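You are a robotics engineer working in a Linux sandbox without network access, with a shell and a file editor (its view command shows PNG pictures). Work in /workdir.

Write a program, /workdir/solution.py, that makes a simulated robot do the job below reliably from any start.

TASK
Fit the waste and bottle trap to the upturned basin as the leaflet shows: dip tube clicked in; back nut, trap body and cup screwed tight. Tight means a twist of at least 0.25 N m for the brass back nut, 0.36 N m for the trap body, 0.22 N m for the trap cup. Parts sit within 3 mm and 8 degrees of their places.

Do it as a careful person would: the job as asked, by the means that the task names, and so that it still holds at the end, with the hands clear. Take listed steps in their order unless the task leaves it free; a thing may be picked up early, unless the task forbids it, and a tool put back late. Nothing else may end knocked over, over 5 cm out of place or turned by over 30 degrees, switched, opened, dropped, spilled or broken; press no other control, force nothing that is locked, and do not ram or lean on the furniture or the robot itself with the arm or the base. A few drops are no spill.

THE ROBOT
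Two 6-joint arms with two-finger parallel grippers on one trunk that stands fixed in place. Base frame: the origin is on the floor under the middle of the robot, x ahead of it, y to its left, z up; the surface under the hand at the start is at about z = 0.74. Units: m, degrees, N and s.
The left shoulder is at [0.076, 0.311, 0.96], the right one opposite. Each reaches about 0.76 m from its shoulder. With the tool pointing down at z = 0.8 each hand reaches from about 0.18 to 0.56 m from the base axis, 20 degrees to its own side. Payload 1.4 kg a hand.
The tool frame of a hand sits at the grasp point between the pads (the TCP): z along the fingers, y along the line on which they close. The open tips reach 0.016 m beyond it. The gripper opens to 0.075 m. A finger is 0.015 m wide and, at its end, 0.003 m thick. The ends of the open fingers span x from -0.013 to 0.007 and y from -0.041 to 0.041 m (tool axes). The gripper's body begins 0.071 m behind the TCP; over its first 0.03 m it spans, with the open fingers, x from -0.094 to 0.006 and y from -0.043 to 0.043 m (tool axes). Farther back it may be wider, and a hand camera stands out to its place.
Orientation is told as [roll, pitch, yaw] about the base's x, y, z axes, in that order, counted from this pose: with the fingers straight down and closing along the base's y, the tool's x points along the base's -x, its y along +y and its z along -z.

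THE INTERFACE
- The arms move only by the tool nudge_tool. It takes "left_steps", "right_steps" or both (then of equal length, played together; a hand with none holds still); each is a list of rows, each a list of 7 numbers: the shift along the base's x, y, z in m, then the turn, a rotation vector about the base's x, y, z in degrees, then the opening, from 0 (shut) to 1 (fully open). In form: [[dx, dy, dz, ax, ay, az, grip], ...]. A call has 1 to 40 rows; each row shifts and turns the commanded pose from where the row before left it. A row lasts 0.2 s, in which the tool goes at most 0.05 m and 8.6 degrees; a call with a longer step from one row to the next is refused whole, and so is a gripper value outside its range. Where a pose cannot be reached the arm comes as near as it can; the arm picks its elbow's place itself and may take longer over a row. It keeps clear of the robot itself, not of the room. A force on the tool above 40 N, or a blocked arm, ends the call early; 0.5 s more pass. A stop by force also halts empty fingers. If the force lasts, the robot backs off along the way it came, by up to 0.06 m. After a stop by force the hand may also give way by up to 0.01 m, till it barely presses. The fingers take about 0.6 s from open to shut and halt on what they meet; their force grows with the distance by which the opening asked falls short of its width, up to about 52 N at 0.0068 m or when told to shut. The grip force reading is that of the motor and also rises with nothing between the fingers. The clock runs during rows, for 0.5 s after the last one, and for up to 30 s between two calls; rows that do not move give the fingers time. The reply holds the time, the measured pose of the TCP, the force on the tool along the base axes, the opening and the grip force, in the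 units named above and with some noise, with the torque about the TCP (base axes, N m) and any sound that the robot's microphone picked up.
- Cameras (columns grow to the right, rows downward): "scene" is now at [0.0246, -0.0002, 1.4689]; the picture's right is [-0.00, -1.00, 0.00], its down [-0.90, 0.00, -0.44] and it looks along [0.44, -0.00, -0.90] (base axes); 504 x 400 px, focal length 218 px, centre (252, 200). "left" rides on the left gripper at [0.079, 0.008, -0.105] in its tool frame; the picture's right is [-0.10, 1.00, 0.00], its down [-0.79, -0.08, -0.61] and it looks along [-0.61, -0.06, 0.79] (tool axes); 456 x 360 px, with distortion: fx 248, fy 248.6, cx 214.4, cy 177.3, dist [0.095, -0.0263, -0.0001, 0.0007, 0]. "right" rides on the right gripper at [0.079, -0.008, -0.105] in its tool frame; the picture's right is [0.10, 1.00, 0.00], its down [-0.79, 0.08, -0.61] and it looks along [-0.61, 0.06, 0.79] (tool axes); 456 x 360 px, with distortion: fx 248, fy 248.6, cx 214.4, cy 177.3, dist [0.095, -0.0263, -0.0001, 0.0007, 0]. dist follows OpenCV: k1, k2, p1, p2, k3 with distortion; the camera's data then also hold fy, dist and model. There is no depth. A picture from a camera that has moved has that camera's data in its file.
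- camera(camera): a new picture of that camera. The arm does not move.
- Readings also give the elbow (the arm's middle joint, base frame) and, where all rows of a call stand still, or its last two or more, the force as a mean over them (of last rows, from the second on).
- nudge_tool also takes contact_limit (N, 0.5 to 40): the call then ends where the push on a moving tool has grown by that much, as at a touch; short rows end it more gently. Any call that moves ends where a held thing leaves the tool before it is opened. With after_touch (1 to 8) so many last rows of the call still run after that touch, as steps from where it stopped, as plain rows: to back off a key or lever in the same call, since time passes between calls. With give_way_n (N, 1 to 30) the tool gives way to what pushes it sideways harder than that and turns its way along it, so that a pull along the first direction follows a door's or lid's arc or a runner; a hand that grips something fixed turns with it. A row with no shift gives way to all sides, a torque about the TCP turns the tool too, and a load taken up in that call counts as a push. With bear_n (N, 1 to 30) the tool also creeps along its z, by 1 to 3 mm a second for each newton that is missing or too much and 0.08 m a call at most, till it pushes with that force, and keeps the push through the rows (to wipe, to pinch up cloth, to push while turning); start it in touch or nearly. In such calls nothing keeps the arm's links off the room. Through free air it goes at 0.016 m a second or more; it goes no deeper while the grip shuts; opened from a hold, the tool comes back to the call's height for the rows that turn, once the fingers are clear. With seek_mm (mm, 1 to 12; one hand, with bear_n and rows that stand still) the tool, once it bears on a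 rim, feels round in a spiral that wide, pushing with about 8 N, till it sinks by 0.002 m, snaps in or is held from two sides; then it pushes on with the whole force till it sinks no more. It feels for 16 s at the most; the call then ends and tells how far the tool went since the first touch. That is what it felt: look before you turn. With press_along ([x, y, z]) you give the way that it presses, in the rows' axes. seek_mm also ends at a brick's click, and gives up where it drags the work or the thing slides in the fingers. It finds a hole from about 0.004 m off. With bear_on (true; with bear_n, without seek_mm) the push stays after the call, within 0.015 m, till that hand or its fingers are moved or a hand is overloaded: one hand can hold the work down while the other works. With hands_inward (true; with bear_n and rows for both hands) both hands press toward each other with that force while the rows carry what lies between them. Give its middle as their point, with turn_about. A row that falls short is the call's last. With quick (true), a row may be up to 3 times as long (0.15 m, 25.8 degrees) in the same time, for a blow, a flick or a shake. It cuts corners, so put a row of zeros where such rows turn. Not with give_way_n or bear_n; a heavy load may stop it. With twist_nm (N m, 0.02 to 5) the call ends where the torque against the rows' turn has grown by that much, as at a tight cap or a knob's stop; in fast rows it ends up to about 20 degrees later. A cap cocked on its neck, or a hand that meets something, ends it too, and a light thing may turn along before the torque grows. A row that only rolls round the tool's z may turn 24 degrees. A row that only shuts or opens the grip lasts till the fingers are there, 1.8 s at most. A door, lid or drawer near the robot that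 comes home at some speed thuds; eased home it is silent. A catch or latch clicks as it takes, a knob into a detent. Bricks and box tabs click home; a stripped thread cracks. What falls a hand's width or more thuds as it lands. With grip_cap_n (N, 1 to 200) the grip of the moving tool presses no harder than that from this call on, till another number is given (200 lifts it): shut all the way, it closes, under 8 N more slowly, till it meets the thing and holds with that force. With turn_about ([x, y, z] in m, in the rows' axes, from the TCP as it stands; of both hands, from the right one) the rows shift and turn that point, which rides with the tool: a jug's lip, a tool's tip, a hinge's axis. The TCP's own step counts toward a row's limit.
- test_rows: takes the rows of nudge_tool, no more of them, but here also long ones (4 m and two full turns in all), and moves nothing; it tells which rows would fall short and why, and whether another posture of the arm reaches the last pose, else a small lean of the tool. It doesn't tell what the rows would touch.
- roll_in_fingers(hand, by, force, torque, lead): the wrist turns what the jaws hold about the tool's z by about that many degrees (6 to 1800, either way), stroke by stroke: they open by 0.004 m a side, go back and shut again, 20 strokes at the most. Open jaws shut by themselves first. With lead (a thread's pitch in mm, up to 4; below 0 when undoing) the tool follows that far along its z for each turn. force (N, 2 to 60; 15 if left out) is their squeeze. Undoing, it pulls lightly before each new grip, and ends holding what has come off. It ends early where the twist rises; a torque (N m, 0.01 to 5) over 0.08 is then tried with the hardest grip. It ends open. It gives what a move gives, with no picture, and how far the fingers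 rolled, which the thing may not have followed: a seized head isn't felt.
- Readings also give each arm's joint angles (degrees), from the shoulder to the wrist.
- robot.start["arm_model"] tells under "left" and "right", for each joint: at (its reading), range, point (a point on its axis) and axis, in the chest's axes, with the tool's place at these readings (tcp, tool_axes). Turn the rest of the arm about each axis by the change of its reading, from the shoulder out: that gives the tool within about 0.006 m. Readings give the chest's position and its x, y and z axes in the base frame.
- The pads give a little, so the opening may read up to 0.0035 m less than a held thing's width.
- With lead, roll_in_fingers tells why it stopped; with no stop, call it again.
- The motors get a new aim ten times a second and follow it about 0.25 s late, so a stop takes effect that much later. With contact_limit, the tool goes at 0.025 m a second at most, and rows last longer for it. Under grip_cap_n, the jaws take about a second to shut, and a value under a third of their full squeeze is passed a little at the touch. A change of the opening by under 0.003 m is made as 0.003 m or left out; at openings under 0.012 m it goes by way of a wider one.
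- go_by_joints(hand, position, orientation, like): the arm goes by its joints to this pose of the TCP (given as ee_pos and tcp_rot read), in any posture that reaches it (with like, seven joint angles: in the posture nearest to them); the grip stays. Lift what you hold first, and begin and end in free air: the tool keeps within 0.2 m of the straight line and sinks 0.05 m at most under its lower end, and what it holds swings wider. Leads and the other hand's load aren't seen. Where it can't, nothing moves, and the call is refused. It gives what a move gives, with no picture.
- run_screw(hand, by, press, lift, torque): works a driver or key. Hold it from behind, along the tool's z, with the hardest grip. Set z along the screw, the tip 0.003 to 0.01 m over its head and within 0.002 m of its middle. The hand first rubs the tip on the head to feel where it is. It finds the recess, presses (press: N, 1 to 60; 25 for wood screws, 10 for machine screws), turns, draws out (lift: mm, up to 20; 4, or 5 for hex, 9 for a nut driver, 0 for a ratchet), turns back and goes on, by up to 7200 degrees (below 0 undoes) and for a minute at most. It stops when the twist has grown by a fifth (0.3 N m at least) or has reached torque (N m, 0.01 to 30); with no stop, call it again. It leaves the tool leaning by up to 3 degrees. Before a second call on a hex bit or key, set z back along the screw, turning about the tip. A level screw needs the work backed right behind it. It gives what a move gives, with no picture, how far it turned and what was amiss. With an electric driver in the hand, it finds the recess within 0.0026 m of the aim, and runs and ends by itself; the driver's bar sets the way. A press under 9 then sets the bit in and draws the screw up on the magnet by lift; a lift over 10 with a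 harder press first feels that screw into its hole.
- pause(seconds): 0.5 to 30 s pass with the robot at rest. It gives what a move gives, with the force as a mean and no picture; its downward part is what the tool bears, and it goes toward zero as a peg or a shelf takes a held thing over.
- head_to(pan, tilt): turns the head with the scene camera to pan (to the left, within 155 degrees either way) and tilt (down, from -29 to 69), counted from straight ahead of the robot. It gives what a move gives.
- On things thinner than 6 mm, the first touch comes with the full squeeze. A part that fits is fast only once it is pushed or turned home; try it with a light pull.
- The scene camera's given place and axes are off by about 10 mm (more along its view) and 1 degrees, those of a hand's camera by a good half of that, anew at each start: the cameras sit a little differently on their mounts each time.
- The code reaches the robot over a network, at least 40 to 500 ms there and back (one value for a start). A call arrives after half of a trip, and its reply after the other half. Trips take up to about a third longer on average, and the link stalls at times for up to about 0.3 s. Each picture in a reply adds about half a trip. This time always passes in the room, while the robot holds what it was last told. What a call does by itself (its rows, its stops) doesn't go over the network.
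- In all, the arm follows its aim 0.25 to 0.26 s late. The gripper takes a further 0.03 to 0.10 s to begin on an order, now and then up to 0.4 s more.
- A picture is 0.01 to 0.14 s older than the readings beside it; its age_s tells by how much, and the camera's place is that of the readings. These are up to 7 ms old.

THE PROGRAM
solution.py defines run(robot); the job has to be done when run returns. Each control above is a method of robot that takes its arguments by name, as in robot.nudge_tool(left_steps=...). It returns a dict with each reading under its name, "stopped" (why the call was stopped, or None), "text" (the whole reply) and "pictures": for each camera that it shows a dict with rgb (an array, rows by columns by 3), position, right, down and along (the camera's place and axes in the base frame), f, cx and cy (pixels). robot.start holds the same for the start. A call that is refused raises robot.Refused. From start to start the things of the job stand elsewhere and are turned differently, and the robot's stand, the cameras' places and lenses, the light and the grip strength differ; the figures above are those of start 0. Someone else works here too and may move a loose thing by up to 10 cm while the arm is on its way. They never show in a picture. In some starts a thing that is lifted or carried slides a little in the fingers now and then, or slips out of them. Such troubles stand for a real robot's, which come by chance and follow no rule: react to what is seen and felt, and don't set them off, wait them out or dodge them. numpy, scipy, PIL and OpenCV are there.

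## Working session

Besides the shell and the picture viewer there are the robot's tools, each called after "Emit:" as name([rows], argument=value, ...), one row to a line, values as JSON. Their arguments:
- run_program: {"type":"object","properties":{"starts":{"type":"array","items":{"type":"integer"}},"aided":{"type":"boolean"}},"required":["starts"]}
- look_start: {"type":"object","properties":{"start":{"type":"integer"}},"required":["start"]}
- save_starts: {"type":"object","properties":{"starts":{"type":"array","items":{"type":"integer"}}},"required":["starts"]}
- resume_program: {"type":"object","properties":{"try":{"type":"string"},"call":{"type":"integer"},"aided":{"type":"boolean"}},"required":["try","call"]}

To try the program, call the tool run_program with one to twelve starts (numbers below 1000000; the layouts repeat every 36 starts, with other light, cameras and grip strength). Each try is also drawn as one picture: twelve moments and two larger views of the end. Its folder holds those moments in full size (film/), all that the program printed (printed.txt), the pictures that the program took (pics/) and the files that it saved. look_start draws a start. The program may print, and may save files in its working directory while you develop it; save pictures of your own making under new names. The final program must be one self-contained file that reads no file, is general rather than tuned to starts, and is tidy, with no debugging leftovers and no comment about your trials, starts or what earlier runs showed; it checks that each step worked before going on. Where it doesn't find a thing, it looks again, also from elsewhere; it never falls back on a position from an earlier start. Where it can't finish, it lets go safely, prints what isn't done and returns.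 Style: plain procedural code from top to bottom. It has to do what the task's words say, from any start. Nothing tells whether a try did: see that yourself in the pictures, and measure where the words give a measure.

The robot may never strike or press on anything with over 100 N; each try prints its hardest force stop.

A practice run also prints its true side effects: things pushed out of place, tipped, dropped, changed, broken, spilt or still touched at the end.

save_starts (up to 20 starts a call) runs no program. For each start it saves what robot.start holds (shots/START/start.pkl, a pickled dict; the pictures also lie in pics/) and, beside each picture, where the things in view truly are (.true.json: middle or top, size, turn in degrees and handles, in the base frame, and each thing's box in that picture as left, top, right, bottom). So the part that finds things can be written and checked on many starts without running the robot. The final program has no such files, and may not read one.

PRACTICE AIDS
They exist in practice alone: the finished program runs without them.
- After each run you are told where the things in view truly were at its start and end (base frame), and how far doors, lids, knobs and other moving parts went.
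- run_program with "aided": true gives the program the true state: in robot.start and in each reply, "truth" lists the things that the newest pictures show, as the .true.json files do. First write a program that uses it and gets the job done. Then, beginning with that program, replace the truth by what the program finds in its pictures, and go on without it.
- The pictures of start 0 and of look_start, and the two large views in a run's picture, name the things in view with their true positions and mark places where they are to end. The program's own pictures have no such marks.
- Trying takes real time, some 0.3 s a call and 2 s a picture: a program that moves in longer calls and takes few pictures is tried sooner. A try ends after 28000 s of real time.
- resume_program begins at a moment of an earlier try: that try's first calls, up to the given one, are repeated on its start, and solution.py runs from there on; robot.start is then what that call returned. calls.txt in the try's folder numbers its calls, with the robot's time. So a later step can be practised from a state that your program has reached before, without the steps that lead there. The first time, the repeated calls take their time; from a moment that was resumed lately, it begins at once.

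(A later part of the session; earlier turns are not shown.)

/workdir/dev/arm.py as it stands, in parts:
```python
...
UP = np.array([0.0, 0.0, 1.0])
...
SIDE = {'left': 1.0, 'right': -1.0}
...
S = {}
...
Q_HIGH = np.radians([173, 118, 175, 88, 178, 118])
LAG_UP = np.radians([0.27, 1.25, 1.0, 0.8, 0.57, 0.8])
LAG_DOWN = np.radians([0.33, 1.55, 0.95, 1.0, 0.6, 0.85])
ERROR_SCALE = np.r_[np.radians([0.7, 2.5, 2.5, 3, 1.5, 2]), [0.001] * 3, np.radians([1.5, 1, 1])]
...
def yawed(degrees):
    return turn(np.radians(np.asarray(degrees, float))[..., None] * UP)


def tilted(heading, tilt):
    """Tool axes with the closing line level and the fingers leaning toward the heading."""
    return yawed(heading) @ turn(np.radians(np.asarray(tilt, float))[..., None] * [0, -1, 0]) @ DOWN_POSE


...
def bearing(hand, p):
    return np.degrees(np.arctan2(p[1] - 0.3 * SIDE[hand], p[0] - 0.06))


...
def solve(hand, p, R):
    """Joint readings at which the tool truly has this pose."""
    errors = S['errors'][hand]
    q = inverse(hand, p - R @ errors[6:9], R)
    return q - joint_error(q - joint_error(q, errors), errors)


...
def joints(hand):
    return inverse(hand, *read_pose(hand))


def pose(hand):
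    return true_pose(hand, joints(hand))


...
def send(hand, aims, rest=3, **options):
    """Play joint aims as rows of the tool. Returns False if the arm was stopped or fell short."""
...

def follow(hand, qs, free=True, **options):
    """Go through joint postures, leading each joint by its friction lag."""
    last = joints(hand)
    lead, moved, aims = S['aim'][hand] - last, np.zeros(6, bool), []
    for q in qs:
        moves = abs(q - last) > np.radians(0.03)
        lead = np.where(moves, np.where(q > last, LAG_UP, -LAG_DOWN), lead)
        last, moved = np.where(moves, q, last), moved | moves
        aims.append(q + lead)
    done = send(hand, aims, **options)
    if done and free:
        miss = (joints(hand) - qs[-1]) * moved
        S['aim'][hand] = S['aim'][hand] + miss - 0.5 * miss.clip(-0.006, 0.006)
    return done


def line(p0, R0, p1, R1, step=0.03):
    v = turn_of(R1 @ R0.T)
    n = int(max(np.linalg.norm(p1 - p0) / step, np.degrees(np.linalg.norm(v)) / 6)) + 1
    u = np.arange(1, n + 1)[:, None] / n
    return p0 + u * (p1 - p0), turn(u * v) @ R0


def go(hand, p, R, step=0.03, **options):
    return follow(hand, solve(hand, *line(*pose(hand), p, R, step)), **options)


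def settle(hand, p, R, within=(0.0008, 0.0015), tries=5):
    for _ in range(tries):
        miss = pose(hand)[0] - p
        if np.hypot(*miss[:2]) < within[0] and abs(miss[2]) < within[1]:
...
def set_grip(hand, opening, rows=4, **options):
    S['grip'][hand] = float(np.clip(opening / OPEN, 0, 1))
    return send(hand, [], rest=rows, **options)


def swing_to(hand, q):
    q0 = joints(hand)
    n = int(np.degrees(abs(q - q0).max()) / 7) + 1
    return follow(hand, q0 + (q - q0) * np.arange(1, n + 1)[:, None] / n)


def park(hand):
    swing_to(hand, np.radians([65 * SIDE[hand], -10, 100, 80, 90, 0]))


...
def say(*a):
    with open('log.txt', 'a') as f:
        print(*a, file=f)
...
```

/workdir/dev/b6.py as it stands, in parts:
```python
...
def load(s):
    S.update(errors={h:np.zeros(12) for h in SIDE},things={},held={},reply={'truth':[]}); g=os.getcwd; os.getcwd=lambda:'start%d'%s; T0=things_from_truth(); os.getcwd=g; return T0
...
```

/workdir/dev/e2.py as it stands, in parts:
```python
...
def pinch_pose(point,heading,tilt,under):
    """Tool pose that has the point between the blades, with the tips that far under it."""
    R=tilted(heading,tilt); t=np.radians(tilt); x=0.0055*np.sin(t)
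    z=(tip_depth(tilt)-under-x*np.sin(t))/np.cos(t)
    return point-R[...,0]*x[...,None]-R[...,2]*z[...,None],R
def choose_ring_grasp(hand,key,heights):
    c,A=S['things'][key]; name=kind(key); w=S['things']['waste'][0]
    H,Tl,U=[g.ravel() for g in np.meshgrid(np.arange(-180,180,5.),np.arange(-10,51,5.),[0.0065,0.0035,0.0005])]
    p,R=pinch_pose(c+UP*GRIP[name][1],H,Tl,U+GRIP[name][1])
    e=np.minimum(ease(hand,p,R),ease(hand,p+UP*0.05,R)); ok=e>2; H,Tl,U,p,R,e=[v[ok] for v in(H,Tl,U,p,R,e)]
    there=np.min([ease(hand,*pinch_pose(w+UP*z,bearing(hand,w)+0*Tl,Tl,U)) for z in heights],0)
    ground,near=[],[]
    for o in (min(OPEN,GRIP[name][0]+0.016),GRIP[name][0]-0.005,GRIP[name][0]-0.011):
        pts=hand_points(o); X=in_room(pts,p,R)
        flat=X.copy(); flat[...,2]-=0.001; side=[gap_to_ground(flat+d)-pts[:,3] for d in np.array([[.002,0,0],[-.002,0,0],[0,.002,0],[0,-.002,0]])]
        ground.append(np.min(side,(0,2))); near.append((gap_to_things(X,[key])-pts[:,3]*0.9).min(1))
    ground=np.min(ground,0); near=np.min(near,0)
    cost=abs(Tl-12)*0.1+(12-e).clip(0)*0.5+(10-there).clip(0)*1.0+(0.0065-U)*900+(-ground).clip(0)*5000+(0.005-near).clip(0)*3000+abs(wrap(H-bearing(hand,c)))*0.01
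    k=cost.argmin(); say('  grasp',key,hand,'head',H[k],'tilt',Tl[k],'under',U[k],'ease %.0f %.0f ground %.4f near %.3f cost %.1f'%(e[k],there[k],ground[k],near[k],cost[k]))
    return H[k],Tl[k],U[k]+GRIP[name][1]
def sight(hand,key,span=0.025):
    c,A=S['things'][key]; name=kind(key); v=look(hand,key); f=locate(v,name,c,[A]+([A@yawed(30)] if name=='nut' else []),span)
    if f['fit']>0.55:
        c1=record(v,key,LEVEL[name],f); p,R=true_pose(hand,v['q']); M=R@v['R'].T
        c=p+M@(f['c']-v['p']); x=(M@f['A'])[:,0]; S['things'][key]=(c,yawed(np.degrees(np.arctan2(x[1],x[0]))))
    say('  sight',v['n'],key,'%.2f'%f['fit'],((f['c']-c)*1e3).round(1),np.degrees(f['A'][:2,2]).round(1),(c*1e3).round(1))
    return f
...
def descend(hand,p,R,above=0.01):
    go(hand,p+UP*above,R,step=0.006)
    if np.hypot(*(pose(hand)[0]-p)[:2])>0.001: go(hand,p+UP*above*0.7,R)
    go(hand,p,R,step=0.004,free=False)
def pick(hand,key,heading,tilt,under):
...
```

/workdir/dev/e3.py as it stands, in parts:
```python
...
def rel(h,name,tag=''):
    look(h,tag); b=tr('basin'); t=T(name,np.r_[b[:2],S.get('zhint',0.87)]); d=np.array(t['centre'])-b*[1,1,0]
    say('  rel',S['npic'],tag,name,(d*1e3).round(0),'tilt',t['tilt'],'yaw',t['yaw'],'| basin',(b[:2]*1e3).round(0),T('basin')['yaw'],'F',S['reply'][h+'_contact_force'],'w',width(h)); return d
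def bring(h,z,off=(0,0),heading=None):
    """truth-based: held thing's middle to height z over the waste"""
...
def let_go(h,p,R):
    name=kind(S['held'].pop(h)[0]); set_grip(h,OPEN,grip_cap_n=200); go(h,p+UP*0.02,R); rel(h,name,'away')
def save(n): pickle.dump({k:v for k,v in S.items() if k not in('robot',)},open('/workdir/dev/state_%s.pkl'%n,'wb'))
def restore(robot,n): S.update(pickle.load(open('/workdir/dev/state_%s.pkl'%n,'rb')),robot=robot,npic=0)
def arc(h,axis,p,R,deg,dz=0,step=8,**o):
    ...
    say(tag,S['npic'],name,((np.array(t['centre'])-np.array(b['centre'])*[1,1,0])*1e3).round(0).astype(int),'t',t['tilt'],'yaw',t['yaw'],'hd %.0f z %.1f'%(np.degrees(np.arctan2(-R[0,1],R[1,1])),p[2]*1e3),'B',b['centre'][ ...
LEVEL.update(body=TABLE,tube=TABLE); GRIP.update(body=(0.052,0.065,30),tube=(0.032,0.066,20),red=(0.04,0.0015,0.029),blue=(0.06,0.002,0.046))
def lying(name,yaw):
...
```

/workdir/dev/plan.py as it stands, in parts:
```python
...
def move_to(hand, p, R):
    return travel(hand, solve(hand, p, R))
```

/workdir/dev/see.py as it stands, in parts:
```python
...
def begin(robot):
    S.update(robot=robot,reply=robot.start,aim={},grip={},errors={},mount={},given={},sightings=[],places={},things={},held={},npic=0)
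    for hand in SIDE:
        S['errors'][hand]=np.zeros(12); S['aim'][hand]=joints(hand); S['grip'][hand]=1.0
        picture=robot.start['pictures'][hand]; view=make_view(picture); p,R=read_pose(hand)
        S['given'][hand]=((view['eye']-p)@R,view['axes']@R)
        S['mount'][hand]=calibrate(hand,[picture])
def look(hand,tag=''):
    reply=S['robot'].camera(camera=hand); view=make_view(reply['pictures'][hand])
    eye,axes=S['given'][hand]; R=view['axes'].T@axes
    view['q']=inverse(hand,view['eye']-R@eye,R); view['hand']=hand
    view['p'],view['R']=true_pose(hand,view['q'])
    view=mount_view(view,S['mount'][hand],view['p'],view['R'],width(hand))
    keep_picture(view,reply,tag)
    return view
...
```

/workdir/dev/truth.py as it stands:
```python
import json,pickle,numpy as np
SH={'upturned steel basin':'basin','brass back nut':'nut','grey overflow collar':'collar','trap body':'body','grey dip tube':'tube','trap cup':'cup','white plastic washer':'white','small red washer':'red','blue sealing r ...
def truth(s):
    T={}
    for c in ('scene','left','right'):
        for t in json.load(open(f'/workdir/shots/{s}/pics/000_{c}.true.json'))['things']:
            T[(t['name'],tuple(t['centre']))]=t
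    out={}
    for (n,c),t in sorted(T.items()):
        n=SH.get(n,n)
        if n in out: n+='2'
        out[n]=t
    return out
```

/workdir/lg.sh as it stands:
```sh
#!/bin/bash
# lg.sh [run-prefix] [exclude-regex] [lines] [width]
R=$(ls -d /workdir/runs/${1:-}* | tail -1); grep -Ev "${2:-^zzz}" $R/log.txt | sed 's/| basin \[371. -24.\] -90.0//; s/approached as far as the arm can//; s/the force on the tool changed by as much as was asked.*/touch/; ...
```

Emit:
resume_program(try="032_start35", call=576, aided=true)

```text
start 35: the program ran to its end; ended at 1296 s after 59 calls; force stops 0; side effects: none; picture: runs/033_start35/film.png
truly, at the start (base frame, m): upturned steel basin middle [0.364, -0.079, 0.806], turned -177.0 degrees; thick rubber washer middle [0.33, 0.306, 0.757], turned -86.0 degrees; grey overflow collar middle [0.258, -0.29, 0.75], turned 87.0 degrees; thick rubber washer middle [0.343, 0.127, 0.757], turned -86.0 degrees; white plastic washer middle [0.336, 0.216, 0.755], turned -86.0 degrees; small red washer middle [0.432, 0.173, 0.755], turned -86.0 degrees; blue sealing ring middle [0.424, 0.273, 0.756], turned -86.0 degrees; brass back nut middle [0.276, -0.501, 0.745], turned -49.0 degrees; trap body middle [0.306, -0.385, 0.766], turned 179.0 degrees; grey dip tube middle [0.429, -0.564, 0.756], turned -142.0 degrees; trap cup middle [0.456, -0.352, 0.764], turned -154.0 degrees; washer board middle [0.382, 0.22, 0.747], turned -86.0 degrees
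truly, at the end (base frame, m): upturned steel basin middle [0.365, -0.081, 0.806], turned -76.0 degrees; thick rubber washer middle [0.364, -0.081, 0.839], turned 13.0 degrees; grey overflow collar middle [0.354, -0.077, 0.826], turned 163.0 degrees; thick rubber washer middle [0.365, -0.081, 0.813], turned 19.0 degrees; blue sealing ring middle [0.426, 0.272, 0.756], turned -86.0 degrees; brass back nut middle [0.365, -0.081, 0.85], turned 83.0 degrees; trap body middle [0.353, -0.089, 0.895], turned -146.0 degrees; grey dip tube middle [0.365, -0.081, 0.916], turned 147.0 degrees; trap cup middle [0.456, -0.352, 0.764], turned -154.0 degrees; washer board middle [0.383, 0.219, 0.747], turned -86.0 degrees; trap leaflet middle [0.683, 0.125, 0.873], turned -88.0 degrees; thread tape spool middle [0.35, 0.72, 0.748], turned -90.0 degrees
```

```bash
cd /workdir; ./lg.sh "" "sight|travel|  at |lying|^ease|^place" 40 140
```

```text
w 0.031 [-2.5  0.   3.2]
  held 3 0.57 [-49.    1.1  55.6] moved [-4.3  1.1  2.4] [-1.2  0.2 -1.4] w 0.031
  held 4 0.57 [-47.5   1.3  53.8] moved [ 1.5  0.2 -1.8] [ 0.2 -0.6  0.2] w 0.031
down 5 tube [ -35 -357  780] t 179 yaw 85.0 hd 83 z 810.3 B [0.364, -0.081] -76.0 F [0.2, 1.3, 3.0] Tz -0.09 w 0.031
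stood 6 tube [ -35 -357  780] t 180 yaw 85.0 hd 83 z 867.0 B [0.364, -0.081] -76.0 F [-0.5, 0.2, -2.9] Tz -0.01 w 0.0749
  grasp tube right head -27 tilt 15.0 ease 47 13 ground 0.0584 near 0.008 cost 0.3
  held 9 0.73 [17.5  0.3 73.4] moved [-0.4  0.3 -0.4] [-0.6 -0.4  0.2] w 0.0313
  held 10 0.57 [16.9  0.8 77.6] moved [-0.6  0.5  4.2] [ 0.1  2.  -0.1] w 0.0313
  rel 15 there tube [  2.   0. 974.] tilt 178 yaw 149.0 | basin [364. -81.] -76.0 F [5.7, 4.2, 2.9] w 0.0313
   !! t1277 stopped in row 17 (right hand): touch
  rel 16 down tube [  0.  -1. 917.] tilt 179 yaw 148.0 | basin [364. -81.] -76.0 F [-0.3, -0.7, 2.3] w 0.0313
  rel 17 push tube [  0.  -1. 917.] tilt 178 yaw 148.0 | basin [364. -81.] -76.0 F [3.8, 2.6, 4.0] w 0.0313
  rel 18 push tube [ -1.  -1. 917.] tilt 177 yaw 148.0 | basin [364. -81.] -76.0 F [1.1, 0.5, 10.4] w 0.0313
  rel 19 push tube [ -1.   0. 917.] tilt 179 yaw 148.0 | basin [365. -81.] -76.0 F [0.2, 0.3, 12.6] w 0.0313
  rel 20 push tube [  0.   0. 917.] tilt 180 yaw 148.0 | basin [365. -81.] -76.0 F [1.5, 0.7, 15.7] w 0.0313
  rel 21 push tube [  0.   0. 917.] tilt 179 yaw 147.0 | basin [365. -81.] -76.0 F [-0.2, 1.0, 15.8] w 0.0313
   !! t1290 heard: snap
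  rel 22 push tube [  0.   1. 916.] tilt 179 yaw 147.0 | basin [365. -81.] -76.0 F [-1.3, -1.0, 17.8] w 0.031
  rel 23 away tube [  0.   0. 916.] tilt 180 yaw 147.0 | basin [365. -81.] -76.0 F [0.4, -0.4, -2.6] w 0.0749
635 1295.9 s camera
```

```bash
cd /workdir
cat > solution.py <<'E'
import sys; sys.path.insert(0,'/workdir/dev')
from e3 import *
def run(robot):
    restore(robot,'tube'); L,Rt='left','right'; h=L; w=S['things']['waste'][0]
    pick(h,'blue',*choose_ring_grasp(h,'blue',(0.11,0.05)))
    p,R=bring(h,0.97,(0,0)); rel(h,'blue','there')
    for z in (0.95,0.938,0.93,0.925,0.919):
        S['zhint']=z; go(h,p+UP*(z-0.97),R,step=0.004,free=False); rel(h,'blue','down')
    let_go(h,p-UP*0.03,R); save('blue')
E
```

```text
(no output)
```

Emit:
resume_program(try="033_start35", call=635, aided=true)

```text
start 35: the program ran to its end; ended at 1354 s after 37 calls; force stops 0; side effects: none; picture: runs/034_start35/film.png
truly, at the start (base frame, m): upturned steel basin middle [0.364, -0.079, 0.806], turned -177.0 degrees; thick rubber washer middle [0.33, 0.306, 0.757], turned -86.0 degrees; grey overflow collar middle [0.258, -0.29, 0.75], turned 87.0 degrees; thick rubber washer middle [0.343, 0.127, 0.757], turned -86.0 degrees; white plastic washer middle [0.336, 0.216, 0.755], turned -86.0 degrees; small red washer middle [0.432, 0.173, 0.755], turned -86.0 degrees; blue sealing ring middle [0.424, 0.273, 0.756], turned -86.0 degrees; brass back nut middle [0.276, -0.501, 0.745], turned -49.0 degrees; trap body middle [0.306, -0.385, 0.766], turned 179.0 degrees; grey dip tube middle [0.429, -0.564, 0.756], turned -142.0 degrees; trap cup middle [0.456, -0.352, 0.764], turned -154.0 degrees; washer board middle [0.382,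 0.22, 0.747], turned -86.0 degrees
truly, at the end (base frame, m): upturned steel basin middle [0.365, -0.081, 0.806], turned -76.0 degrees; thick rubber washer middle [0.364, -0.081, 0.839], turned 13.0 degrees; grey overflow collar middle [0.354, -0.077, 0.826], turned 163.0 degrees; thick rubber washer middle [0.365, -0.081, 0.813], turned 19.0 degrees; white plastic washer middle [0.364, -0.08, 0.843], turned -34.0 degrees; blue sealing ring middle [0.429, 0.272, 0.756], turned -86.0 degrees; brass back nut middle [0.365, -0.081, 0.85], turned 83.0 degrees; trap body middle [0.353, -0.089, 0.895], turned -146.0 degrees; grey dip tube middle [0.365, -0.081, 0.916], turned 147.0 degrees; trap cup middle [0.456, -0.352, 0.764], turned -154.0 degrees; blue taped plastic pipe middle [0.368, -0.665, 0.792], turned -90.0 degrees; red taped copper pipe middle [0.368, -0.715, 0.792], turned -90.0 degrees; long copper pipe middle [0.432, -0.665, 0.804], turned -90.0 degrees; long plastic pipe middle [0.432, -0.715, 0.804], turned -90.0 degrees; grey blanking plug middle [0.368, -0.765, 0.769], turned -90.0 degrees
```

```bash
cd /workdir; ./lg.sh "" "sight|travel|lying|^ease|^place" 40 140 | sed 's/| basin.*-76.0//'; python3 dev/show.py 034 3 2 85 3 9r 10r 12r 14r 15r
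```

```text
  grasp blue left head -55.0 tilt 25.0 under 0.0065 ease 57 18 ground 0.0001 near 0.010 cost 1.8
  at [-0.2  0.6  1.7] [1.4, 0.2, 1.7]
  held 3 0.08 [ 1.1 -6.9  7.9] moved [-2.2 -6.9 -4.9] [ 1.3 -0.7  0.7] w 0.0454
  held 4 0.04 [ 6.3  4.1 17.9] moved [3.  4.1 5.1] [-1.   1.4 -0.4] w 0.0454
   !! t1336 left hand out of reach, : row 5 (row 5: the arm would meet the robot's body; short by 0.006 m and 0.0 degrees)
   !! t1338 left hand out of reach, : row 1 (row 1: the arm would meet the robot's body; short by 0.019 m and 1.0 degrees)
   !! t1339 left hand out of reach, : row 1 (row 1: the arm would meet the robot's body; short by 0.02 m and 1.0 degrees)
   !! t1340 left hand out of reach, : row 1 (row 1: the arm would meet the robot's body; short by 0.004 m and 1.0 degrees)
  rel 9 there blue [ 64. 353. 756.] tilt 0 yaw -86.0  F [0.3, -0.8, 1.1] w 0.0454
   !! t1342 left hand out of reach, : row 1 (row 1: the arm would meet the robot's body; short by 0.003 m and 1.0 degrees)
  rel 10 down blue [ 64. 353. 756.] tilt 0 yaw -86.0  F [-0.5, 5.1, 0.9] w 0.0454
   !! t1343 left hand out of reach, : row 1 (row 1: the arm would meet the robot's body; short by 0.004 m and 1.0 degrees)
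  rel 11 down blue [ 64. 353. 756.] tilt 0 yaw -86.0  F [-0.5, 4.9, 1.2] w 0.0454
   !! t1345 left hand out of reach, : row 1 (row 1: the arm would meet the robot's body; short by 0.005 m and 1.0 degrees)
  rel 12 down blue [ 64. 353. 756.] tilt 0 yaw -86.0  F [-0.4, 4.5, 1.0] w 0.0454
   !! t1346 left hand out of reach, : row 1 (row 1: the arm would meet the robot's body; short by 0.005 m and 1.0 degrees)
  rel 13 down blue [ 64. 353. 756.] tilt 0 yaw -86.0  F [-0.8, 4.2, 0.6] w 0.0454
   !! t1348 left hand out of reach, : row 1 (row 1: the arm would meet the robot's body; short by 0.005 m and 1.0 degrees)
  rel 14 down blue [ 64. 353. 756.] tilt 0 yaw -86.0  F [-1.0, 4.3, 0.2] w 0.0454
   !! t1350 the right upper arm leant on something, up to 6 N
  rel 15 away blue [ 64. 353. 756.] tilt 0 yaw -86.0  F [0.8, -0.9, -1.4] w 0.0749
672 1353.7 s camera
```

View /workdir/dev/z.png

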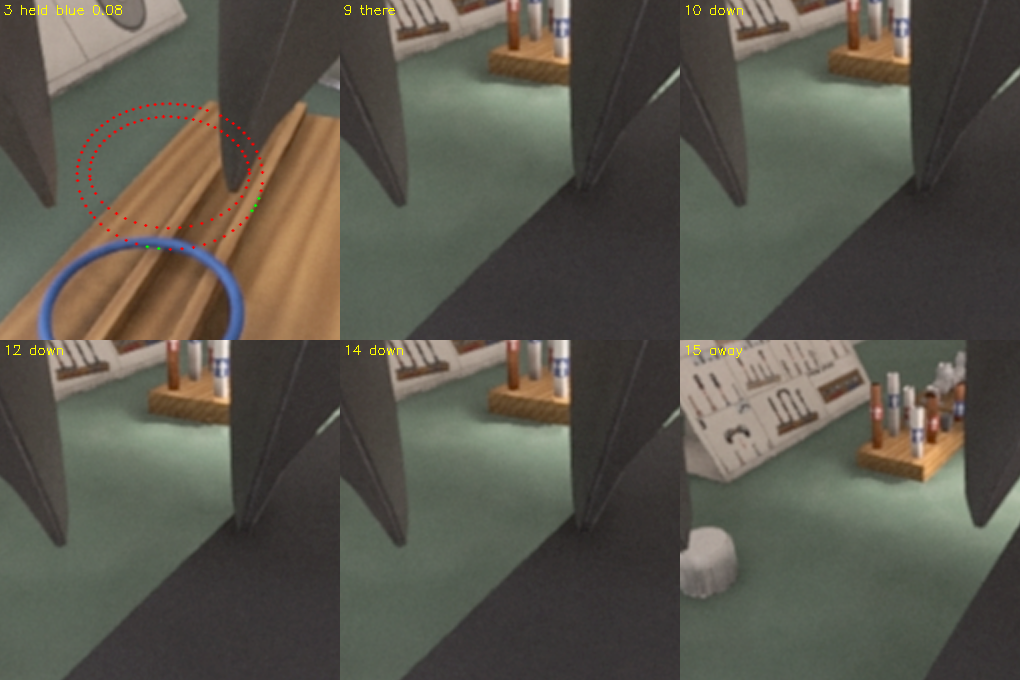

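```bash
cd /workdir; cat > solution.py <<'E'
import sys; sys.path.insert(0,'/workdir/dev')
from e3 import *
def run(robot):
    restore(robot,'tube'); h='left'; key='blue'; H,t,u=choose_ring_grasp(h,'blue',(0.11,0.05))
    at=lambda:pinch_pose(S['things'][key][0]+UP*0.002,H,np.float64(t),u)
    p,R=at(); S['grip'][h]=1.0; move_to(h,p+UP*0.05,R); sight(h,key)
    for w in (0.046,0.038,0.03,0.022):
        p,R=at(); go(h,p+UP*0.024,R); sight(h,key); p,R=at(); descend(h,p,R); set_grip(h,w,7,grip_cap_n=15); look(h,'shut'); F=S['reply']['left_grip_force']
        out=[]
        for k in range(4):
            if k==0: go(h,p+UP*0.02,R,step=0.005)
            else: send(h,[],rest=25)
            look(h,'up'); out.append((round(T('blue')['centre'][2]*1e3),T('blue')['tilt']))
        say('RES',S['npic'],w,F,out); go(h,p+UP*0.005,R); set_grip(h,OPEN,grip_cap_n=200)
E
```

```text
(no output)
```

Emit:
resume_program(try="033_start35", call=635, aided=true)

```text
start 35: the program ran to its end; ended at 1462 s after 71 calls; force stops 2, the hardest at 40 N; side effects: none; picture: runs/035_start35/film.png
truly, at the start (base frame, m): upturned steel basin middle [0.364, -0.079, 0.806], turned -177.0 degrees; thick rubber washer middle [0.33, 0.306, 0.757], turned -86.0 degrees; grey overflow collar middle [0.258, -0.29, 0.75], turned 87.0 degrees; thick rubber washer middle [0.343, 0.127, 0.757], turned -86.0 degrees; white plastic washer middle [0.336, 0.216, 0.755], turned -86.0 degrees; small red washer middle [0.432, 0.173, 0.755], turned -86.0 degrees; blue sealing ring middle [0.424, 0.273, 0.756], turned -86.0 degrees; brass back nut middle [0.276, -0.501, 0.745], turned -49.0 degrees; trap body middle [0.306, -0.385, 0.766], turned 179.0 degrees;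 grey dip tube middle [0.429, -0.564, 0.756], turned -142.0 degrees; trap cup middle [0.456, -0.352, 0.764], turned -154.0 degrees; washer board middle [0.382, 0.22, 0.747], turned -86.0 degrees
truly, at the end (base frame, m): upturned steel basin middle [0.365, -0.081, 0.806], turned -76.0 degrees; thick rubber washer middle [0.364, -0.081, 0.839], turned 13.0 degrees; grey overflow collar middle [0.354, -0.077, 0.826], turned 163.0 degrees; thick rubber washer middle [0.365, -0.081, 0.813], turned 19.0 degrees; white plastic washer middle [0.364, -0.08, 0.843], turned -34.0 degrees; blue sealing ring middle [0.431, 0.275, 0.756], turned -79.0 degrees; brass back nut middle [0.365, -0.081, 0.85], turned 83.0 degrees; trap body middle [0.353, -0.089, 0.895], turned -146.0 degrees; grey dip tube middle [0.365, -0.081, 0.916], turned 147.0 degrees; trap cup middle [0.456, -0.352, 0.764], turned -154.0 degrees; washer board middle [0.396, 0.216, 0.747], turned -75.0 degrees; trap leaflet middle [0.683, 0.125, 0.873], turned -88.0 degrees; blue taped plastic pipe middle [0.368, -0.665, 0.792], turned -90.0 degrees; red taped copper pipe middle [0.368, -0.715, 0.792], turned -90.0 degrees; long copper pipe middle [0.432, -0.665, 0.804], turned -90.0 degrees; long plastic pipe middle [0.432, -0.715, 0.804], turned -90.0 degrees
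```

```bash
cd /workdir; ./lg.sh "" "sight|travel|lying|^ease|^place" 40 140; python3 dev/show.py 035 4 1.7 70 3r 9r 15r 21r 4r 10r 16r 22r
```

```text
  grasp blue left head -55.0 tilt 25.0 under 0.0065 ease 57 18 ground 0.0001 near 0.010 cost 1.8
RES 7 0.046 0.5 [(756, 0), (756, 0), (756, 0), (756, 0)]
   !! t1358 stopped in row 7 (left hand): the held thing left the tool; the commanded pose is now the measured one
RES 13 0.038 7.5 [(777, 1), (778, 1), (779, 1), (780, 1)]
   !! t1401 stopped in row 6 (left hand): the held thing left the tool; the commanded pose is now the measured one
RES 19 0.03 12.7 [(774, 1), (774, 1), (774, 1), (774, 1)]
   !! t1422 stopped in row 4 (left hand): the force on the tool passed its limit at 40 N (the readings are from after the stop); the command
RES 25 0.022 12.8 [(773, 1), (774, 1), (775, 2), (776, 2)]
   !! t1460 stopped in row 4 (left hand): the force on the tool passed its limit at 40 N (the readings are from after the stop); the command
706 1462.3 s nudge_tool
```

View /workdir/dev/z.png

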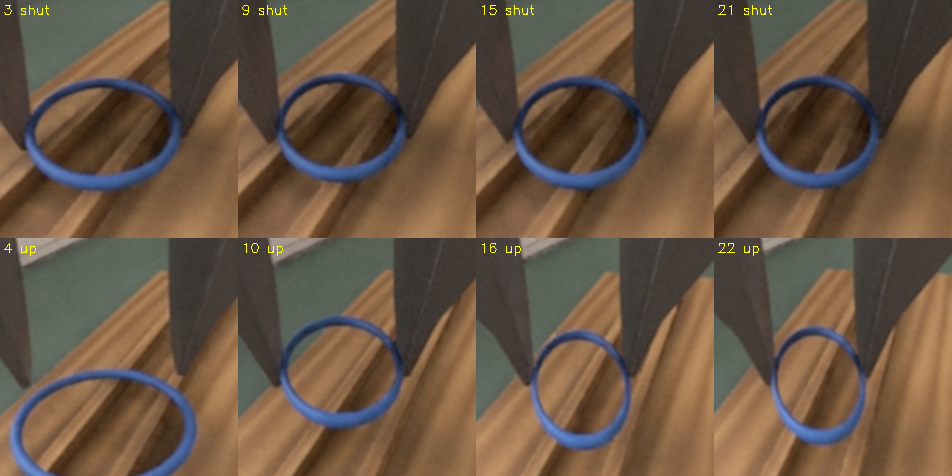

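```bash
cd /workdir
sed -i "s/GRIP\[name\]\[0\]-0.005,GRIP\[name\]\[0\]-0.011)/GRIP[name][0]-0.005,GRIP[name][2]-0.001 if GRIP[name][2]<1 else GRIP[name][0]-0.003)/" dev/e2.py; sed -i "s/blue=(0.06,0.002,0.046)/blue=(0.06,0.002,0.038)/" dev/e3.py
cat > solution.py <<'E'
import sys; sys.path.insert(0,'/workdir/dev')
from e3 import *
def run(robot):
    restore(robot,'tube'); L,Rt='left','right'; h=L; w=S['things']['waste'][0]
    pick(h,'blue',*choose_ring_grasp(h,'blue',(0.11,0.05)))
    if T('blue')['centre'][2]<0.77: return
    p,R=bring(h,0.97,(0,0)); rel(h,'blue','there')
    for z in (0.95,0.938,0.93,0.925,0.919):
        S['zhint']=z; go(h,p+UP*(z-0.97),R,step=0.004,free=False); rel(h,'blue','down')
    let_go(h,p-UP*0.03,R); save('blue')
E
```

```text
(no output)
```

Emit:
resume_program(try="033_start35", call=635, aided=true)

```text
start 35: the program ran to its end; ended at 1357 s after 36 calls; force stops 0; side effects: none; picture: runs/036_start35/film.png
truly, at the start (base frame, m): upturned steel basin middle [0.364, -0.079, 0.806], turned -177.0 degrees; thick rubber washer middle [0.33, 0.306, 0.757], turned -86.0 degrees; grey overflow collar middle [0.258, -0.29, 0.75], turned 87.0 degrees; thick rubber washer middle [0.343, 0.127, 0.757], turned -86.0 degrees; white plastic washer middle [0.336, 0.216, 0.755], turned -86.0 degrees; small red washer middle [0.432, 0.173, 0.755], turned -86.0 degrees; blue sealing ring middle [0.424, 0.273, 0.756], turned -86.0 degrees; brass back nut middle [0.276, -0.501, 0.745], turned -49.0 degrees; trap body middle [0.306, -0.385, 0.766], turned 179.0 degrees; grey dip tube middle [0.429, -0.564, 0.756], turned -142.0 degrees; trap cup middle [0.456, -0.352, 0.764], turned -154.0 degrees; washer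 board middle [0.382, 0.22, 0.747], turned -86.0 degrees
truly, at the end (base frame, m): upturned steel basin middle [0.365, -0.081, 0.806], turned -76.0 degrees; grey overflow collar middle [0.354, -0.077, 0.826], turned 163.0 degrees; blue sealing ring middle [0.365, -0.082, 0.927], turned -62.0 degrees; brass back nut middle [0.365, -0.081, 0.85], turned 83.0 degrees; trap body middle [0.353, -0.089, 0.895], turned -146.0 degrees; grey dip tube middle [0.365, -0.081, 0.916], turned 147.0 degrees; trap cup middle [0.456, -0.352, 0.764], turned -154.0 degrees; blue taped plastic pipe middle [0.368, -0.665, 0.792], turned -90.0 degrees; washer board middle [0.383, 0.219, 0.747], turned -86.0 degrees; red taped copper pipe middle [0.368, -0.715, 0.792], turned -90.0 degrees; trap leaflet middle [0.683, 0.125, 0.873], turned -88.0 degrees; long copper pipe middle [0.432, -0.665, 0.804], turned -90.0 degrees; long plastic pipe middle [0.432, -0.715, 0.804], turned -90.0 degrees; grey blanking plug middle [0.368, -0.765, 0.769], turned -90.0 degrees
```

```bash
cd /workdir; ./lg.sh "" "sight|travel|lying|^ease|^place" 40 140 | sed 's/| basin.*-76.0//'; python3 dev/show.py 036 3 1.8 85 3 9r 10r 12r 14r 15r
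```

```text
  grasp blue left head -75.0 tilt 25.0 under 0.0065 ease 46 18 ground 0.0006 near 0.010 cost 2.0
  at [1.1 0.9 1.1] [1.3, 0.7, 2.9]
  held 3 0.58 [ 2.   0.8 14.7] moved [-1.1  0.8  2.5] [ 0.1  3.4 -1. ] w 0.0364
  held 4 0.56 [ 1.5  0.4 16.3] moved [-0.5 -0.4  1.6] [1.3 1.  1.1] w 0.0364
  rel 9 there blue [  0.  -3. 972.] tilt 5 yaw -63.0  F [5.2, -7.1, 2.8] w 0.0364
  rel 10 down blue [ -1.  -2. 949.] tilt 2 yaw -64.0  F [5.9, -7.6, 2.6] w 0.058
  rel 11 down blue [  0.  -3. 939.] tilt 3 yaw -64.0  F [4.6, -7.2, 2.3] w 0.0587
  rel 12 down blue [ -1.  -2. 932.] tilt 2 yaw -64.0  F [6.0, -7.0, 1.6] w 0.0587
  rel 13 down blue [ -1.  -2. 931.] tilt 3 yaw -64.0  F [5.8, -6.5, 3.1] w 0.0587
  rel 14 down blue [  0.  -2. 929.] tilt 7 yaw -63.0  F [1.7, -2.9, 9.5] w 0.0587
  rel 15 away blue [  0.  -1. 927.] tilt 15 yaw -62.0  F [-5.1, 4.6, -3.3] w 0.0749
671 1357.1 s camera
```

View /workdir/dev/z.png

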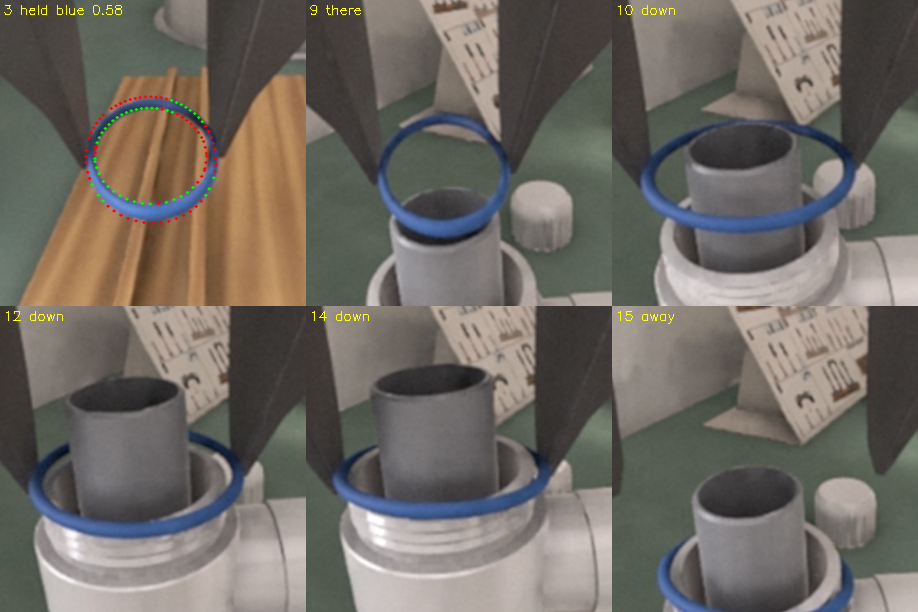

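```bash
cd /workdir
cat > solution.py <<'E'
import sys; sys.path.insert(0,'/workdir/dev')
from e3 import *
def run(robot):
    begin(robot); park('right'); h='left'; c=np.array([0.42,0.05,0.97]); R=tilted(bearing(h,c),20); q=solve(h,c,R); out=[]
    for j in range(5):
        swing_to(h,q-np.radians(3)*np.eye(6)[j]); swing_to(h,q); a0=S['aim'][h].copy(); q0=joints(h); span=np.degrees(LAG_UP+LAG_DOWN)[j]; rows=[]
        steps=np.r_[[0.1]*8,-span*0.6,[-0.1]*int(span*4+9),span*0.6,[0.1]*int(span*4+9)]
        for d in np.cumsum(steps):
            send(h,[a0+np.radians(d)*np.eye(6)[j]]); rows.append(np.degrees(np.r_[S['aim'][h][j]-q0[j],joints(h)-q0]))
        out.append(np.array(rows))
    pickle.dump(out,open('/workdir/dev/stairs.pkl','wb'))
E
```

```text
(no output)
```

Emit:
run_program(starts=[10], aided=true)

```text
start 10: the program ran to its end; ended at 372 s after 213 calls; force stops 0; side effects: none; picture: runs/037_start10/film.png
truly, at the start (base frame, m): upturned steel basin middle [0.371, -0.024, 0.806], turned -90.0 degrees; thick rubber washer middle [0.301, 0.345, 0.757], turned -89.0 degrees; grey overflow collar middle [0.204, -0.226, 0.75], turned 131.0 degrees; thick rubber washer middle [0.303, 0.165, 0.757], turned -89.0 degrees; white plastic washer middle [0.302, 0.255, 0.755], turned -89.0 degrees; small red washer middle [0.394, 0.206, 0.755], turned -89.0 degrees; blue sealing ring middle [0.393, 0.306, 0.756], turned -89.0 degrees; brass back nut middle [0.229, -0.378, 0.745], turned 89.0 degrees; trap body middle [0.36, -0.298, 0.766], turned -65.0 degrees; grey dip tube middle [0.399, -0.467, 0.756], turned -137.0 degrees; trap cup middle [0.473, -0.227, 0.764], turned -160.0 degrees; washer board middle [0.348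, 0.255, 0.747], turned -89.0 degrees
truly, at the end (base frame, m): upturned steel basin middle [0.371, -0.024, 0.806], turned -90.0 degrees; thick rubber washer middle [0.301, 0.345, 0.757], turned -89.0 degrees; grey overflow collar middle [0.204, -0.226, 0.75], turned 131.0 degrees; thick rubber washer middle [0.303, 0.165, 0.757], turned -89.0 degrees; white plastic washer middle [0.302, 0.255, 0.755], turned -89.0 degrees; small red washer middle [0.394, 0.206, 0.755], turned -89.0 degrees; blue sealing ring middle [0.393, 0.306, 0.756], turned -89.0 degrees; brass back nut middle [0.229, -0.378, 0.745], turned 89.0 degrees; trap body middle [0.36, -0.298, 0.766], turned -65.0 degrees; grey dip tube middle [0.399, -0.467, 0.756], turned -137.0 degrees; trap cup middle [0.473, -0.227, 0.764], turned -160.0 degrees; washer board middle [0.348, 0.255, 0.747], turned -89.0 degrees; blue taped plastic pipe middle [0.318, -0.615, 0.792], turned -90.0 degrees; red taped copper pipe middle [0.318, -0.665, 0.792], turned -90.0 degrees; trap leaflet middle [0.653, 0.272, 0.873], turned -95.0 degrees; long copper pipe middle [0.382, -0.615, 0.804], turned -90.0 degrees
```

```bash
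cd /workdir; python3 - <<'E'
import pickle,numpy as np,cv2
D=pickle.load(open('dev/stairs.pkl','rb')); im=np.full((330,1100,3),255,np.uint8)
for j,d in enumerate(D):
    x=(d[:,0]-d[:,0].min())/np.ptp(d[:,0])*200+10+220*j; y=150-d[:,1+j]*110
    for k in range(len(x)):
        cv2.circle(im,(int(x[k]),int(y[k])),2,(0,0,200) if k and d[k,0]<d[k-1,0] else (200,0,0),-1)
    cv2.putText(im,'j%d aim %.1f..%.1f'%(j,d[:,0].min(),d[:,0].max()),(220*j+5,12),0,0.45,(0,0,0),1); print(j,np.ptp(d[:,1:],axis=0).round(2))
cv2.imwrite('dev/z.png',im)
E
```

```text
0 [0.69 0.41 0.83 0.49 0.1  0.46]
1 [0.23 0.63 0.32 0.4  0.28 0.34]
2 [0.26 0.52 1.82 0.4  0.15 0.38]
3 [0.26 0.58 0.55 1.13 0.28 0.5 ]
4 [0.23 0.86 0.78 0.65 0.68 0.28]
```

View /workdir/dev/z.png

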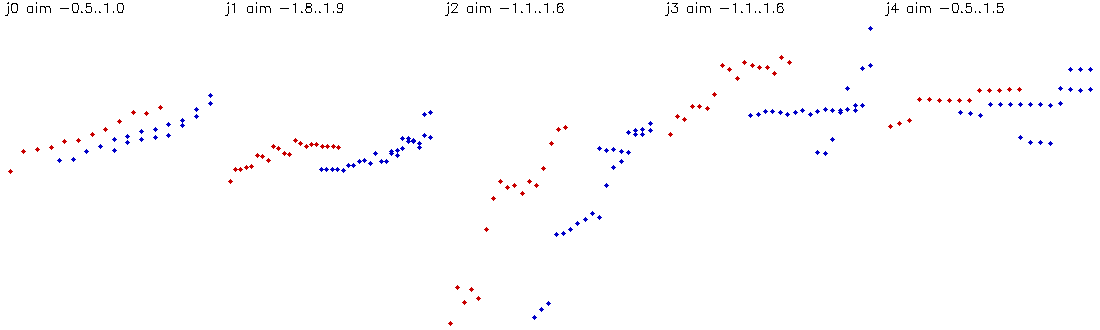

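```bash
cd /workdir; python3 - <<'E'
import pickle,numpy as np
D=pickle.load(open('dev/stairs.pkl','rb'))
for j,d in enumerate(D):
    lead=d[1:,0]-d[:-1,1+j]; dq=np.diff(d[:,1+j]); o=np.argsort(lead)
    print(j,' '.join('%.1f:%.2f'%(lead[g].mean(),dq[g].mean()) for g in np.array_split(o,9)),'| jumps',[(round(a,2),round(b,2)) for a,b in zip(lead.tolist(),dq.tolist()) if abs(b)>0.16])
print(D[0][:12,1:].round(2).T)
E
grep -m1 -o "left_joint.*" runs/037_start10/calls.txt; python3 -c "
import pickle;d=pickle.load(open('/workdir/shots/0/start.pkl','rb'));print({k:v for k,v in d.items() if k.startswith('left')});print({k:v for k,v in d['pictures']['left'].items() if k in('position','right','along')})"
```

```text
0 -0.4:-0.07 -0.1:-0.05 0.0:0.01 0.2:0.01 0.3:0.05 0.4:0.04 0.5:0.04 0.6:0.04 0.6:0.14 | jumps [(-0.48, -0.19), (0.67, 0.19)]
1 -1.4:-0.04 -0.9:-0.02 -0.4:0.01 0.1:0.01 0.5:0.01 1.0:-0.00 1.3:0.02 1.5:0.04 1.7:0.06 | jumps [(1.72, 0.27)]
2 -0.1:-0.21 0.1:-0.16 0.3:-0.03 0.8:0.04 1.3:0.03 1.4:0.04 1.4:0.13 1.5:0.03 1.7:0.26 | jumps [(1.34, 0.17), (0.1, -0.23), (-0.21, -0.29), (-0.02, -0.62), (0.11, -0.33), (1.73, 0.63), (1.64, 0.29), (1.45, 0.2)]
3 -1.2:-0.10 -1.0:-0.03 -0.6:-0.01 -0.2:0.06 0.2:0.00 0.6:0.00 0.9:-0.03 1.0:0.05 1.2:0.37 | jumps [(1.13, 0.27), (1.16, 0.38), (-1.23, -0.26), (-0.12, 0.18), (0.98, 0.22), (1.22, 0.7)]
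4 -0.8:-0.06 -0.4:0.00 -0.2:-0.02 0.0:0.03 0.2:0.02 0.5:-0.00 0.7:-0.01 0.8:0.08 1.0:0.16 | jumps [(1.1, 0.5), (-0.8, -0.2), (0.83, 0.31)]
[[-0.01  0.06  0.09  0.11  0.14  0.23  0.37  0.42  0.38  0.33  0.34  0.26]
 [-0.05 -0.08 -0.05 -0.02 -0.05 -0.01 -0.03 -0.03 -0.   -0.    0.02  0.07]
 [ 0.09  0.06 -0.   -0.07 -0.03 -0.08 -0.28 -0.28 -0.32 -0.32 -0.35 -0.45]
 [-0.14 -0.09 -0.05 -0.01 -0.02 -0.01  0.21  0.21  0.22  0.23  0.24  0.28]
 [-0.1  -0.08 -0.07 -0.1  -0.09 -0.09 -0.11 -0.1  -0.04 -0.09 -0.06 -0.08]
 [-0.29 -0.22 -0.2  -0.27 -0.25 -0.26 -0.31 -0.26 -0.39 -0.54 -0.43 -0.51]]
{'left_ee_pos': [0.2594, 0.4675, 0.9794], 'left_tcp_rot': [-0.1, 0.3, 0.7], 'left_contact_force': [0.7, 0.4, -0.3], 'left_wrist_torque': [0.0, -0.02, 0.01], 'left_grip_width': 0.075, 'left_grip_force': 0.2, 'left_joint angles': [-34.6, 5.4, 0.0, 99.1, 75.9, 90.1, -33.8], 'left_elbow': [0.097, 0.325, 1.223]}
{'position': array([0.1818, 0.4748, 1.0854]), 'right': array([ 0.0849,  0.9964, -0.0028]), 'along': array([ 0.6052, -0.0538, -0.7942])}
```

```bash
cd /workdir
python3 - <<'E'
s=open('/workdir/dev/arm.py').read()
a=s.index('def follow'); b=s.index('def line')
s=s[:a]+'''def follow(hand, qs, free=True, **options):
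    """Go through joint postures, leading each joint by its friction lag. In free air the lags are learnt anew."""
    last, lag = joints(hand), S['lag'][hand]
    lead, run, aims = S['aim'][hand] - last, np.zeros(6), []
    for q in qs:
        step = np.where(abs(q - last) > np.radians(0.04), q - last, 0)
        run = np.where(step * run < 0, step, run + step)
        lead = np.where(run > 0, lag[0], np.where(run < 0, lag[1], lead))
        last = last + step
        aims.append(q + lead)
    done = send(hand, aims, **options)
    if done and free:
        miss = (qs[-1] - joints(hand)).clip(-0.012, 0.012) * (abs(run) > np.radians(0.45))
        lag += miss * np.where([run > 0, run < 0], 0.8, 0.3)
        lag[:] = lag.clip(LAG - LAG[0], LAG + LAG[0])
    return done


def stroke(hand, p, R, height=0.01, through=0.0, **options):
    """Rise, then come down to a pose with every joint under way, so that none sticks; go on through it if asked."""
    q = solve(hand, p, R)
    rise = solve(hand, p + UP * height, R) - q
    rise = np.where(rise > np.radians(0.1), 1, -1) * np.maximum(abs(rise), LEAST_MOVE)
    qs = q + np.array([1, 1, 1, 0.8, 0.6, 0.4, 0.2, 0])[:, None] * rise
    if through:
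        qs = np.vstack([qs, solve(hand, *line(p, R, p - UP * through, R, 0.0025))])
    return follow(hand, qs, free=not through, **options)


'''+s[b:]
s=s.replace("LAG_UP = np.radians([0.27, 1.25, 1.0, 0.8, 0.57, 0.8])\nLAG_DOWN = np.radians([0.33, 1.55, 0.95, 1.0, 0.6, 0.85])","LAG = np.radians([[0.3, 1.25, 1.0, 0.8, 0.6, 0.8], [-0.3, -1.55, -0.95, -1.0, -0.6, -0.85]])\nLEAST_MOVE = np.radians([0.5, 0.6, 0.7, 0.8, 0.7, 0.8])")
open('/workdir/dev/arm.py','w').write(s)
s=open('/workdir/dev/see.py').read(); s=s.replace("held={},npic=0)","held={},npic=0,lag={hand:LAG.copy() for hand in SIDE})"); open('/workdir/dev/see.py','w').write(s)
s=open('/workdir/dev/e3.py').read(); s=s.replace("robot=robot,npic=0)","robot=robot,npic=0); S.setdefault('lag',{hand:LAG.copy() for hand in SIDE})"); open('/workdir/dev/e3.py','w').write(s)
E
cat > solution.py <<'E'
import sys; sys.path.insert(0,'/workdir/dev')
from e3 import *
def run(robot):
    begin(robot); S['busy']='right'; rng=np.random.default_rng(0); E=[]
    for h in SIDE:
      for c,t,a in (([0.42,0.05,0.97],20,0),([0.5,0.0,0.92],35,0),([0.33,0.3,0.86],10,60)):
        c=np.array(c)*[1,SIDE[h],1]; R=tilted(bearing(h,c)+a,t); move_to(h,c+UP*0.02,R); e=[]
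        for k in range(6):
            p=c+rng.uniform(-0.002,0.002,3)*[1,1,0.3]; stroke(h,p,R); d=(pose(h)[0]-p)*1e3; b=yawed(bearing(h,c)); e.append(d@b)
        E.append(e)
    E=np.array(E); say('rms radial/side/z per try',*[np.sqrt((E[:,k]**2).mean(0)).round(2) for k in range(6)],'max',abs(E[:,2:]).max((0,1)).round(1)); say(np.degrees(S['lag']['left']).round(2).tolist())
E
```

```text
(no output)
```

Emit:
run_program(starts=[7], aided=true)

```text
start 7: the program ran to its end; ended at 132 s after 44 calls; force stops 0; side effects: none; picture: runs/038_start7/film.png
truly, at the start (base frame, m): upturned steel basin middle [0.438, -0.062, 0.806], turned 1.0 degrees; thick rubber washer middle [0.349, 0.32, 0.757], turned -97.0 degrees; grey overflow collar middle [0.404, -0.545, 0.75], turned -115.0 degrees; thick rubber washer middle [0.327, 0.142, 0.757], turned -97.0 degrees; white plastic washer middle [0.338, 0.231, 0.755], turned -97.0 degrees; small red washer middle [0.423, 0.17, 0.755], turned -97.0 degrees; blue sealing ring middle [0.436, 0.269, 0.756], turned -97.0 degrees; brass back nut middle [0.588, -0.265, 0.745], turned -30.0 degrees; trap body middle [0.527, -0.482, 0.766], turned 70.0 degrees; grey dip tube middle [0.451, -0.281, 0.756], turned -55.0 degrees; trap cup middle [0.507, -0.376, 0.764], turned -61.0 degrees; washer board middle [0.384, 0.225, 0.747], turned -97.0 degrees; thread tape spool middle [0.4, 0.72, 0.748], turned -90.0 degrees
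truly, at the end (base frame, m): upturned steel basin middle [0.438, -0.062, 0.806], turned 1.0 degrees; thick rubber washer middle [0.349, 0.32, 0.757], turned -97.0 degrees; grey overflow collar middle [0.404, -0.545, 0.75], turned -115.0 degrees; thick rubber washer middle [0.327, 0.142, 0.757], turned -97.0 degrees; white plastic washer middle [0.338, 0.231, 0.755], turned -97.0 degrees; small red washer middle [0.423, 0.17, 0.755], turned -97.0 degrees; blue sealing ring middle [0.436, 0.269, 0.756], turned -97.0 degrees; brass back nut middle [0.588, -0.265, 0.745], turned -30.0 degrees; grey dip tube middle [0.451, -0.281, 0.756], turned -55.0 degrees; trap cup middle [0.507, -0.376, 0.764], turned -61.0 degrees; thread tape spool middle [0.4, 0.72, 0.748], turned -90.0 degrees
```

```bash
cd /workdir; ./lg.sh "" "zzz" 10 260
```

```text
rms radial/side/z per try [1.43 0.58 3.62] [0.78 0.83 0.9 ] [0.72 0.82 1.  ] [0.77 1.03 0.51] [0.46 1.05 1.03] [1.09 0.9  0.81] max [2.1 2.  1.9]
[[0.6, 1.2, 0.57, 1.01, 0.92, 1.15], [0.0, -0.88, -1.5, -0.51, -0.62, -0.36]]
44 131.7 s nudge_tool
```

```bash
cd /workdir; cat > solution.py <<'E'
import sys; sys.path.insert(0,'/workdir/dev')
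from e3 import *
def run(robot):
    begin(robot); S['busy']='right'; rng=np.random.default_rng(0); h='left'; res={}
    for c,t,a in (([0.42,0.05,0.97],20,0),([0.5,0.0,0.92],35,0),([0.33,0.3,0.86],10,60)):
        c=np.array(c); R=tilted(bearing(h,c)+a,t); move_to(h,c+UP*0.02,R)
        for k,n,rest in ((1,5,3),(1,1,3),(2,2,3),(2,6,3),(4,3,3),(4,10,3),(2,2,1)):
            e=[]; l=[]
            for i in range(6):
                p=c+rng.uniform(-0.002,0.002,3)*[1,1,0.3]; q=solve(h,p,R); rise=solve(h,c+UP*0.01,R)-solve(h,c,R); rise=np.where(rise>np.radians(0.1),1,-1)*np.maximum(abs(rise),LEAST_MOVE*k)
                up=np.where(rise>0,LAG[0],LAG[1]); dn=np.where(rise>0,LAG[1],LAG[0])
                send(h,[q+rise+up]*3+[q+rise*u+dn for u in np.linspace(1,0,n+1)[1:]],rest=rest); e.append((pose(h)[0]-p)*1e3@yawed(bearing(h,c))); l.append(np.degrees(joints(h)-q)*-np.sign(rise))
            res.setdefault((k,n,rest),[]).append((np.std(e,0,ddof=1),np.mean(l,0)))
    for k,v in res.items(): say(k,np.sqrt(np.mean([x[0]**2 for x in v],0)).round(2),'over',*[x[1].round(1) for x in v])
E
```

```text
(no output)
```

Emit:
resume_program(try="038_start7", call=0, aided=true)

```text
refused: call: 1 to 44 in that try
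```

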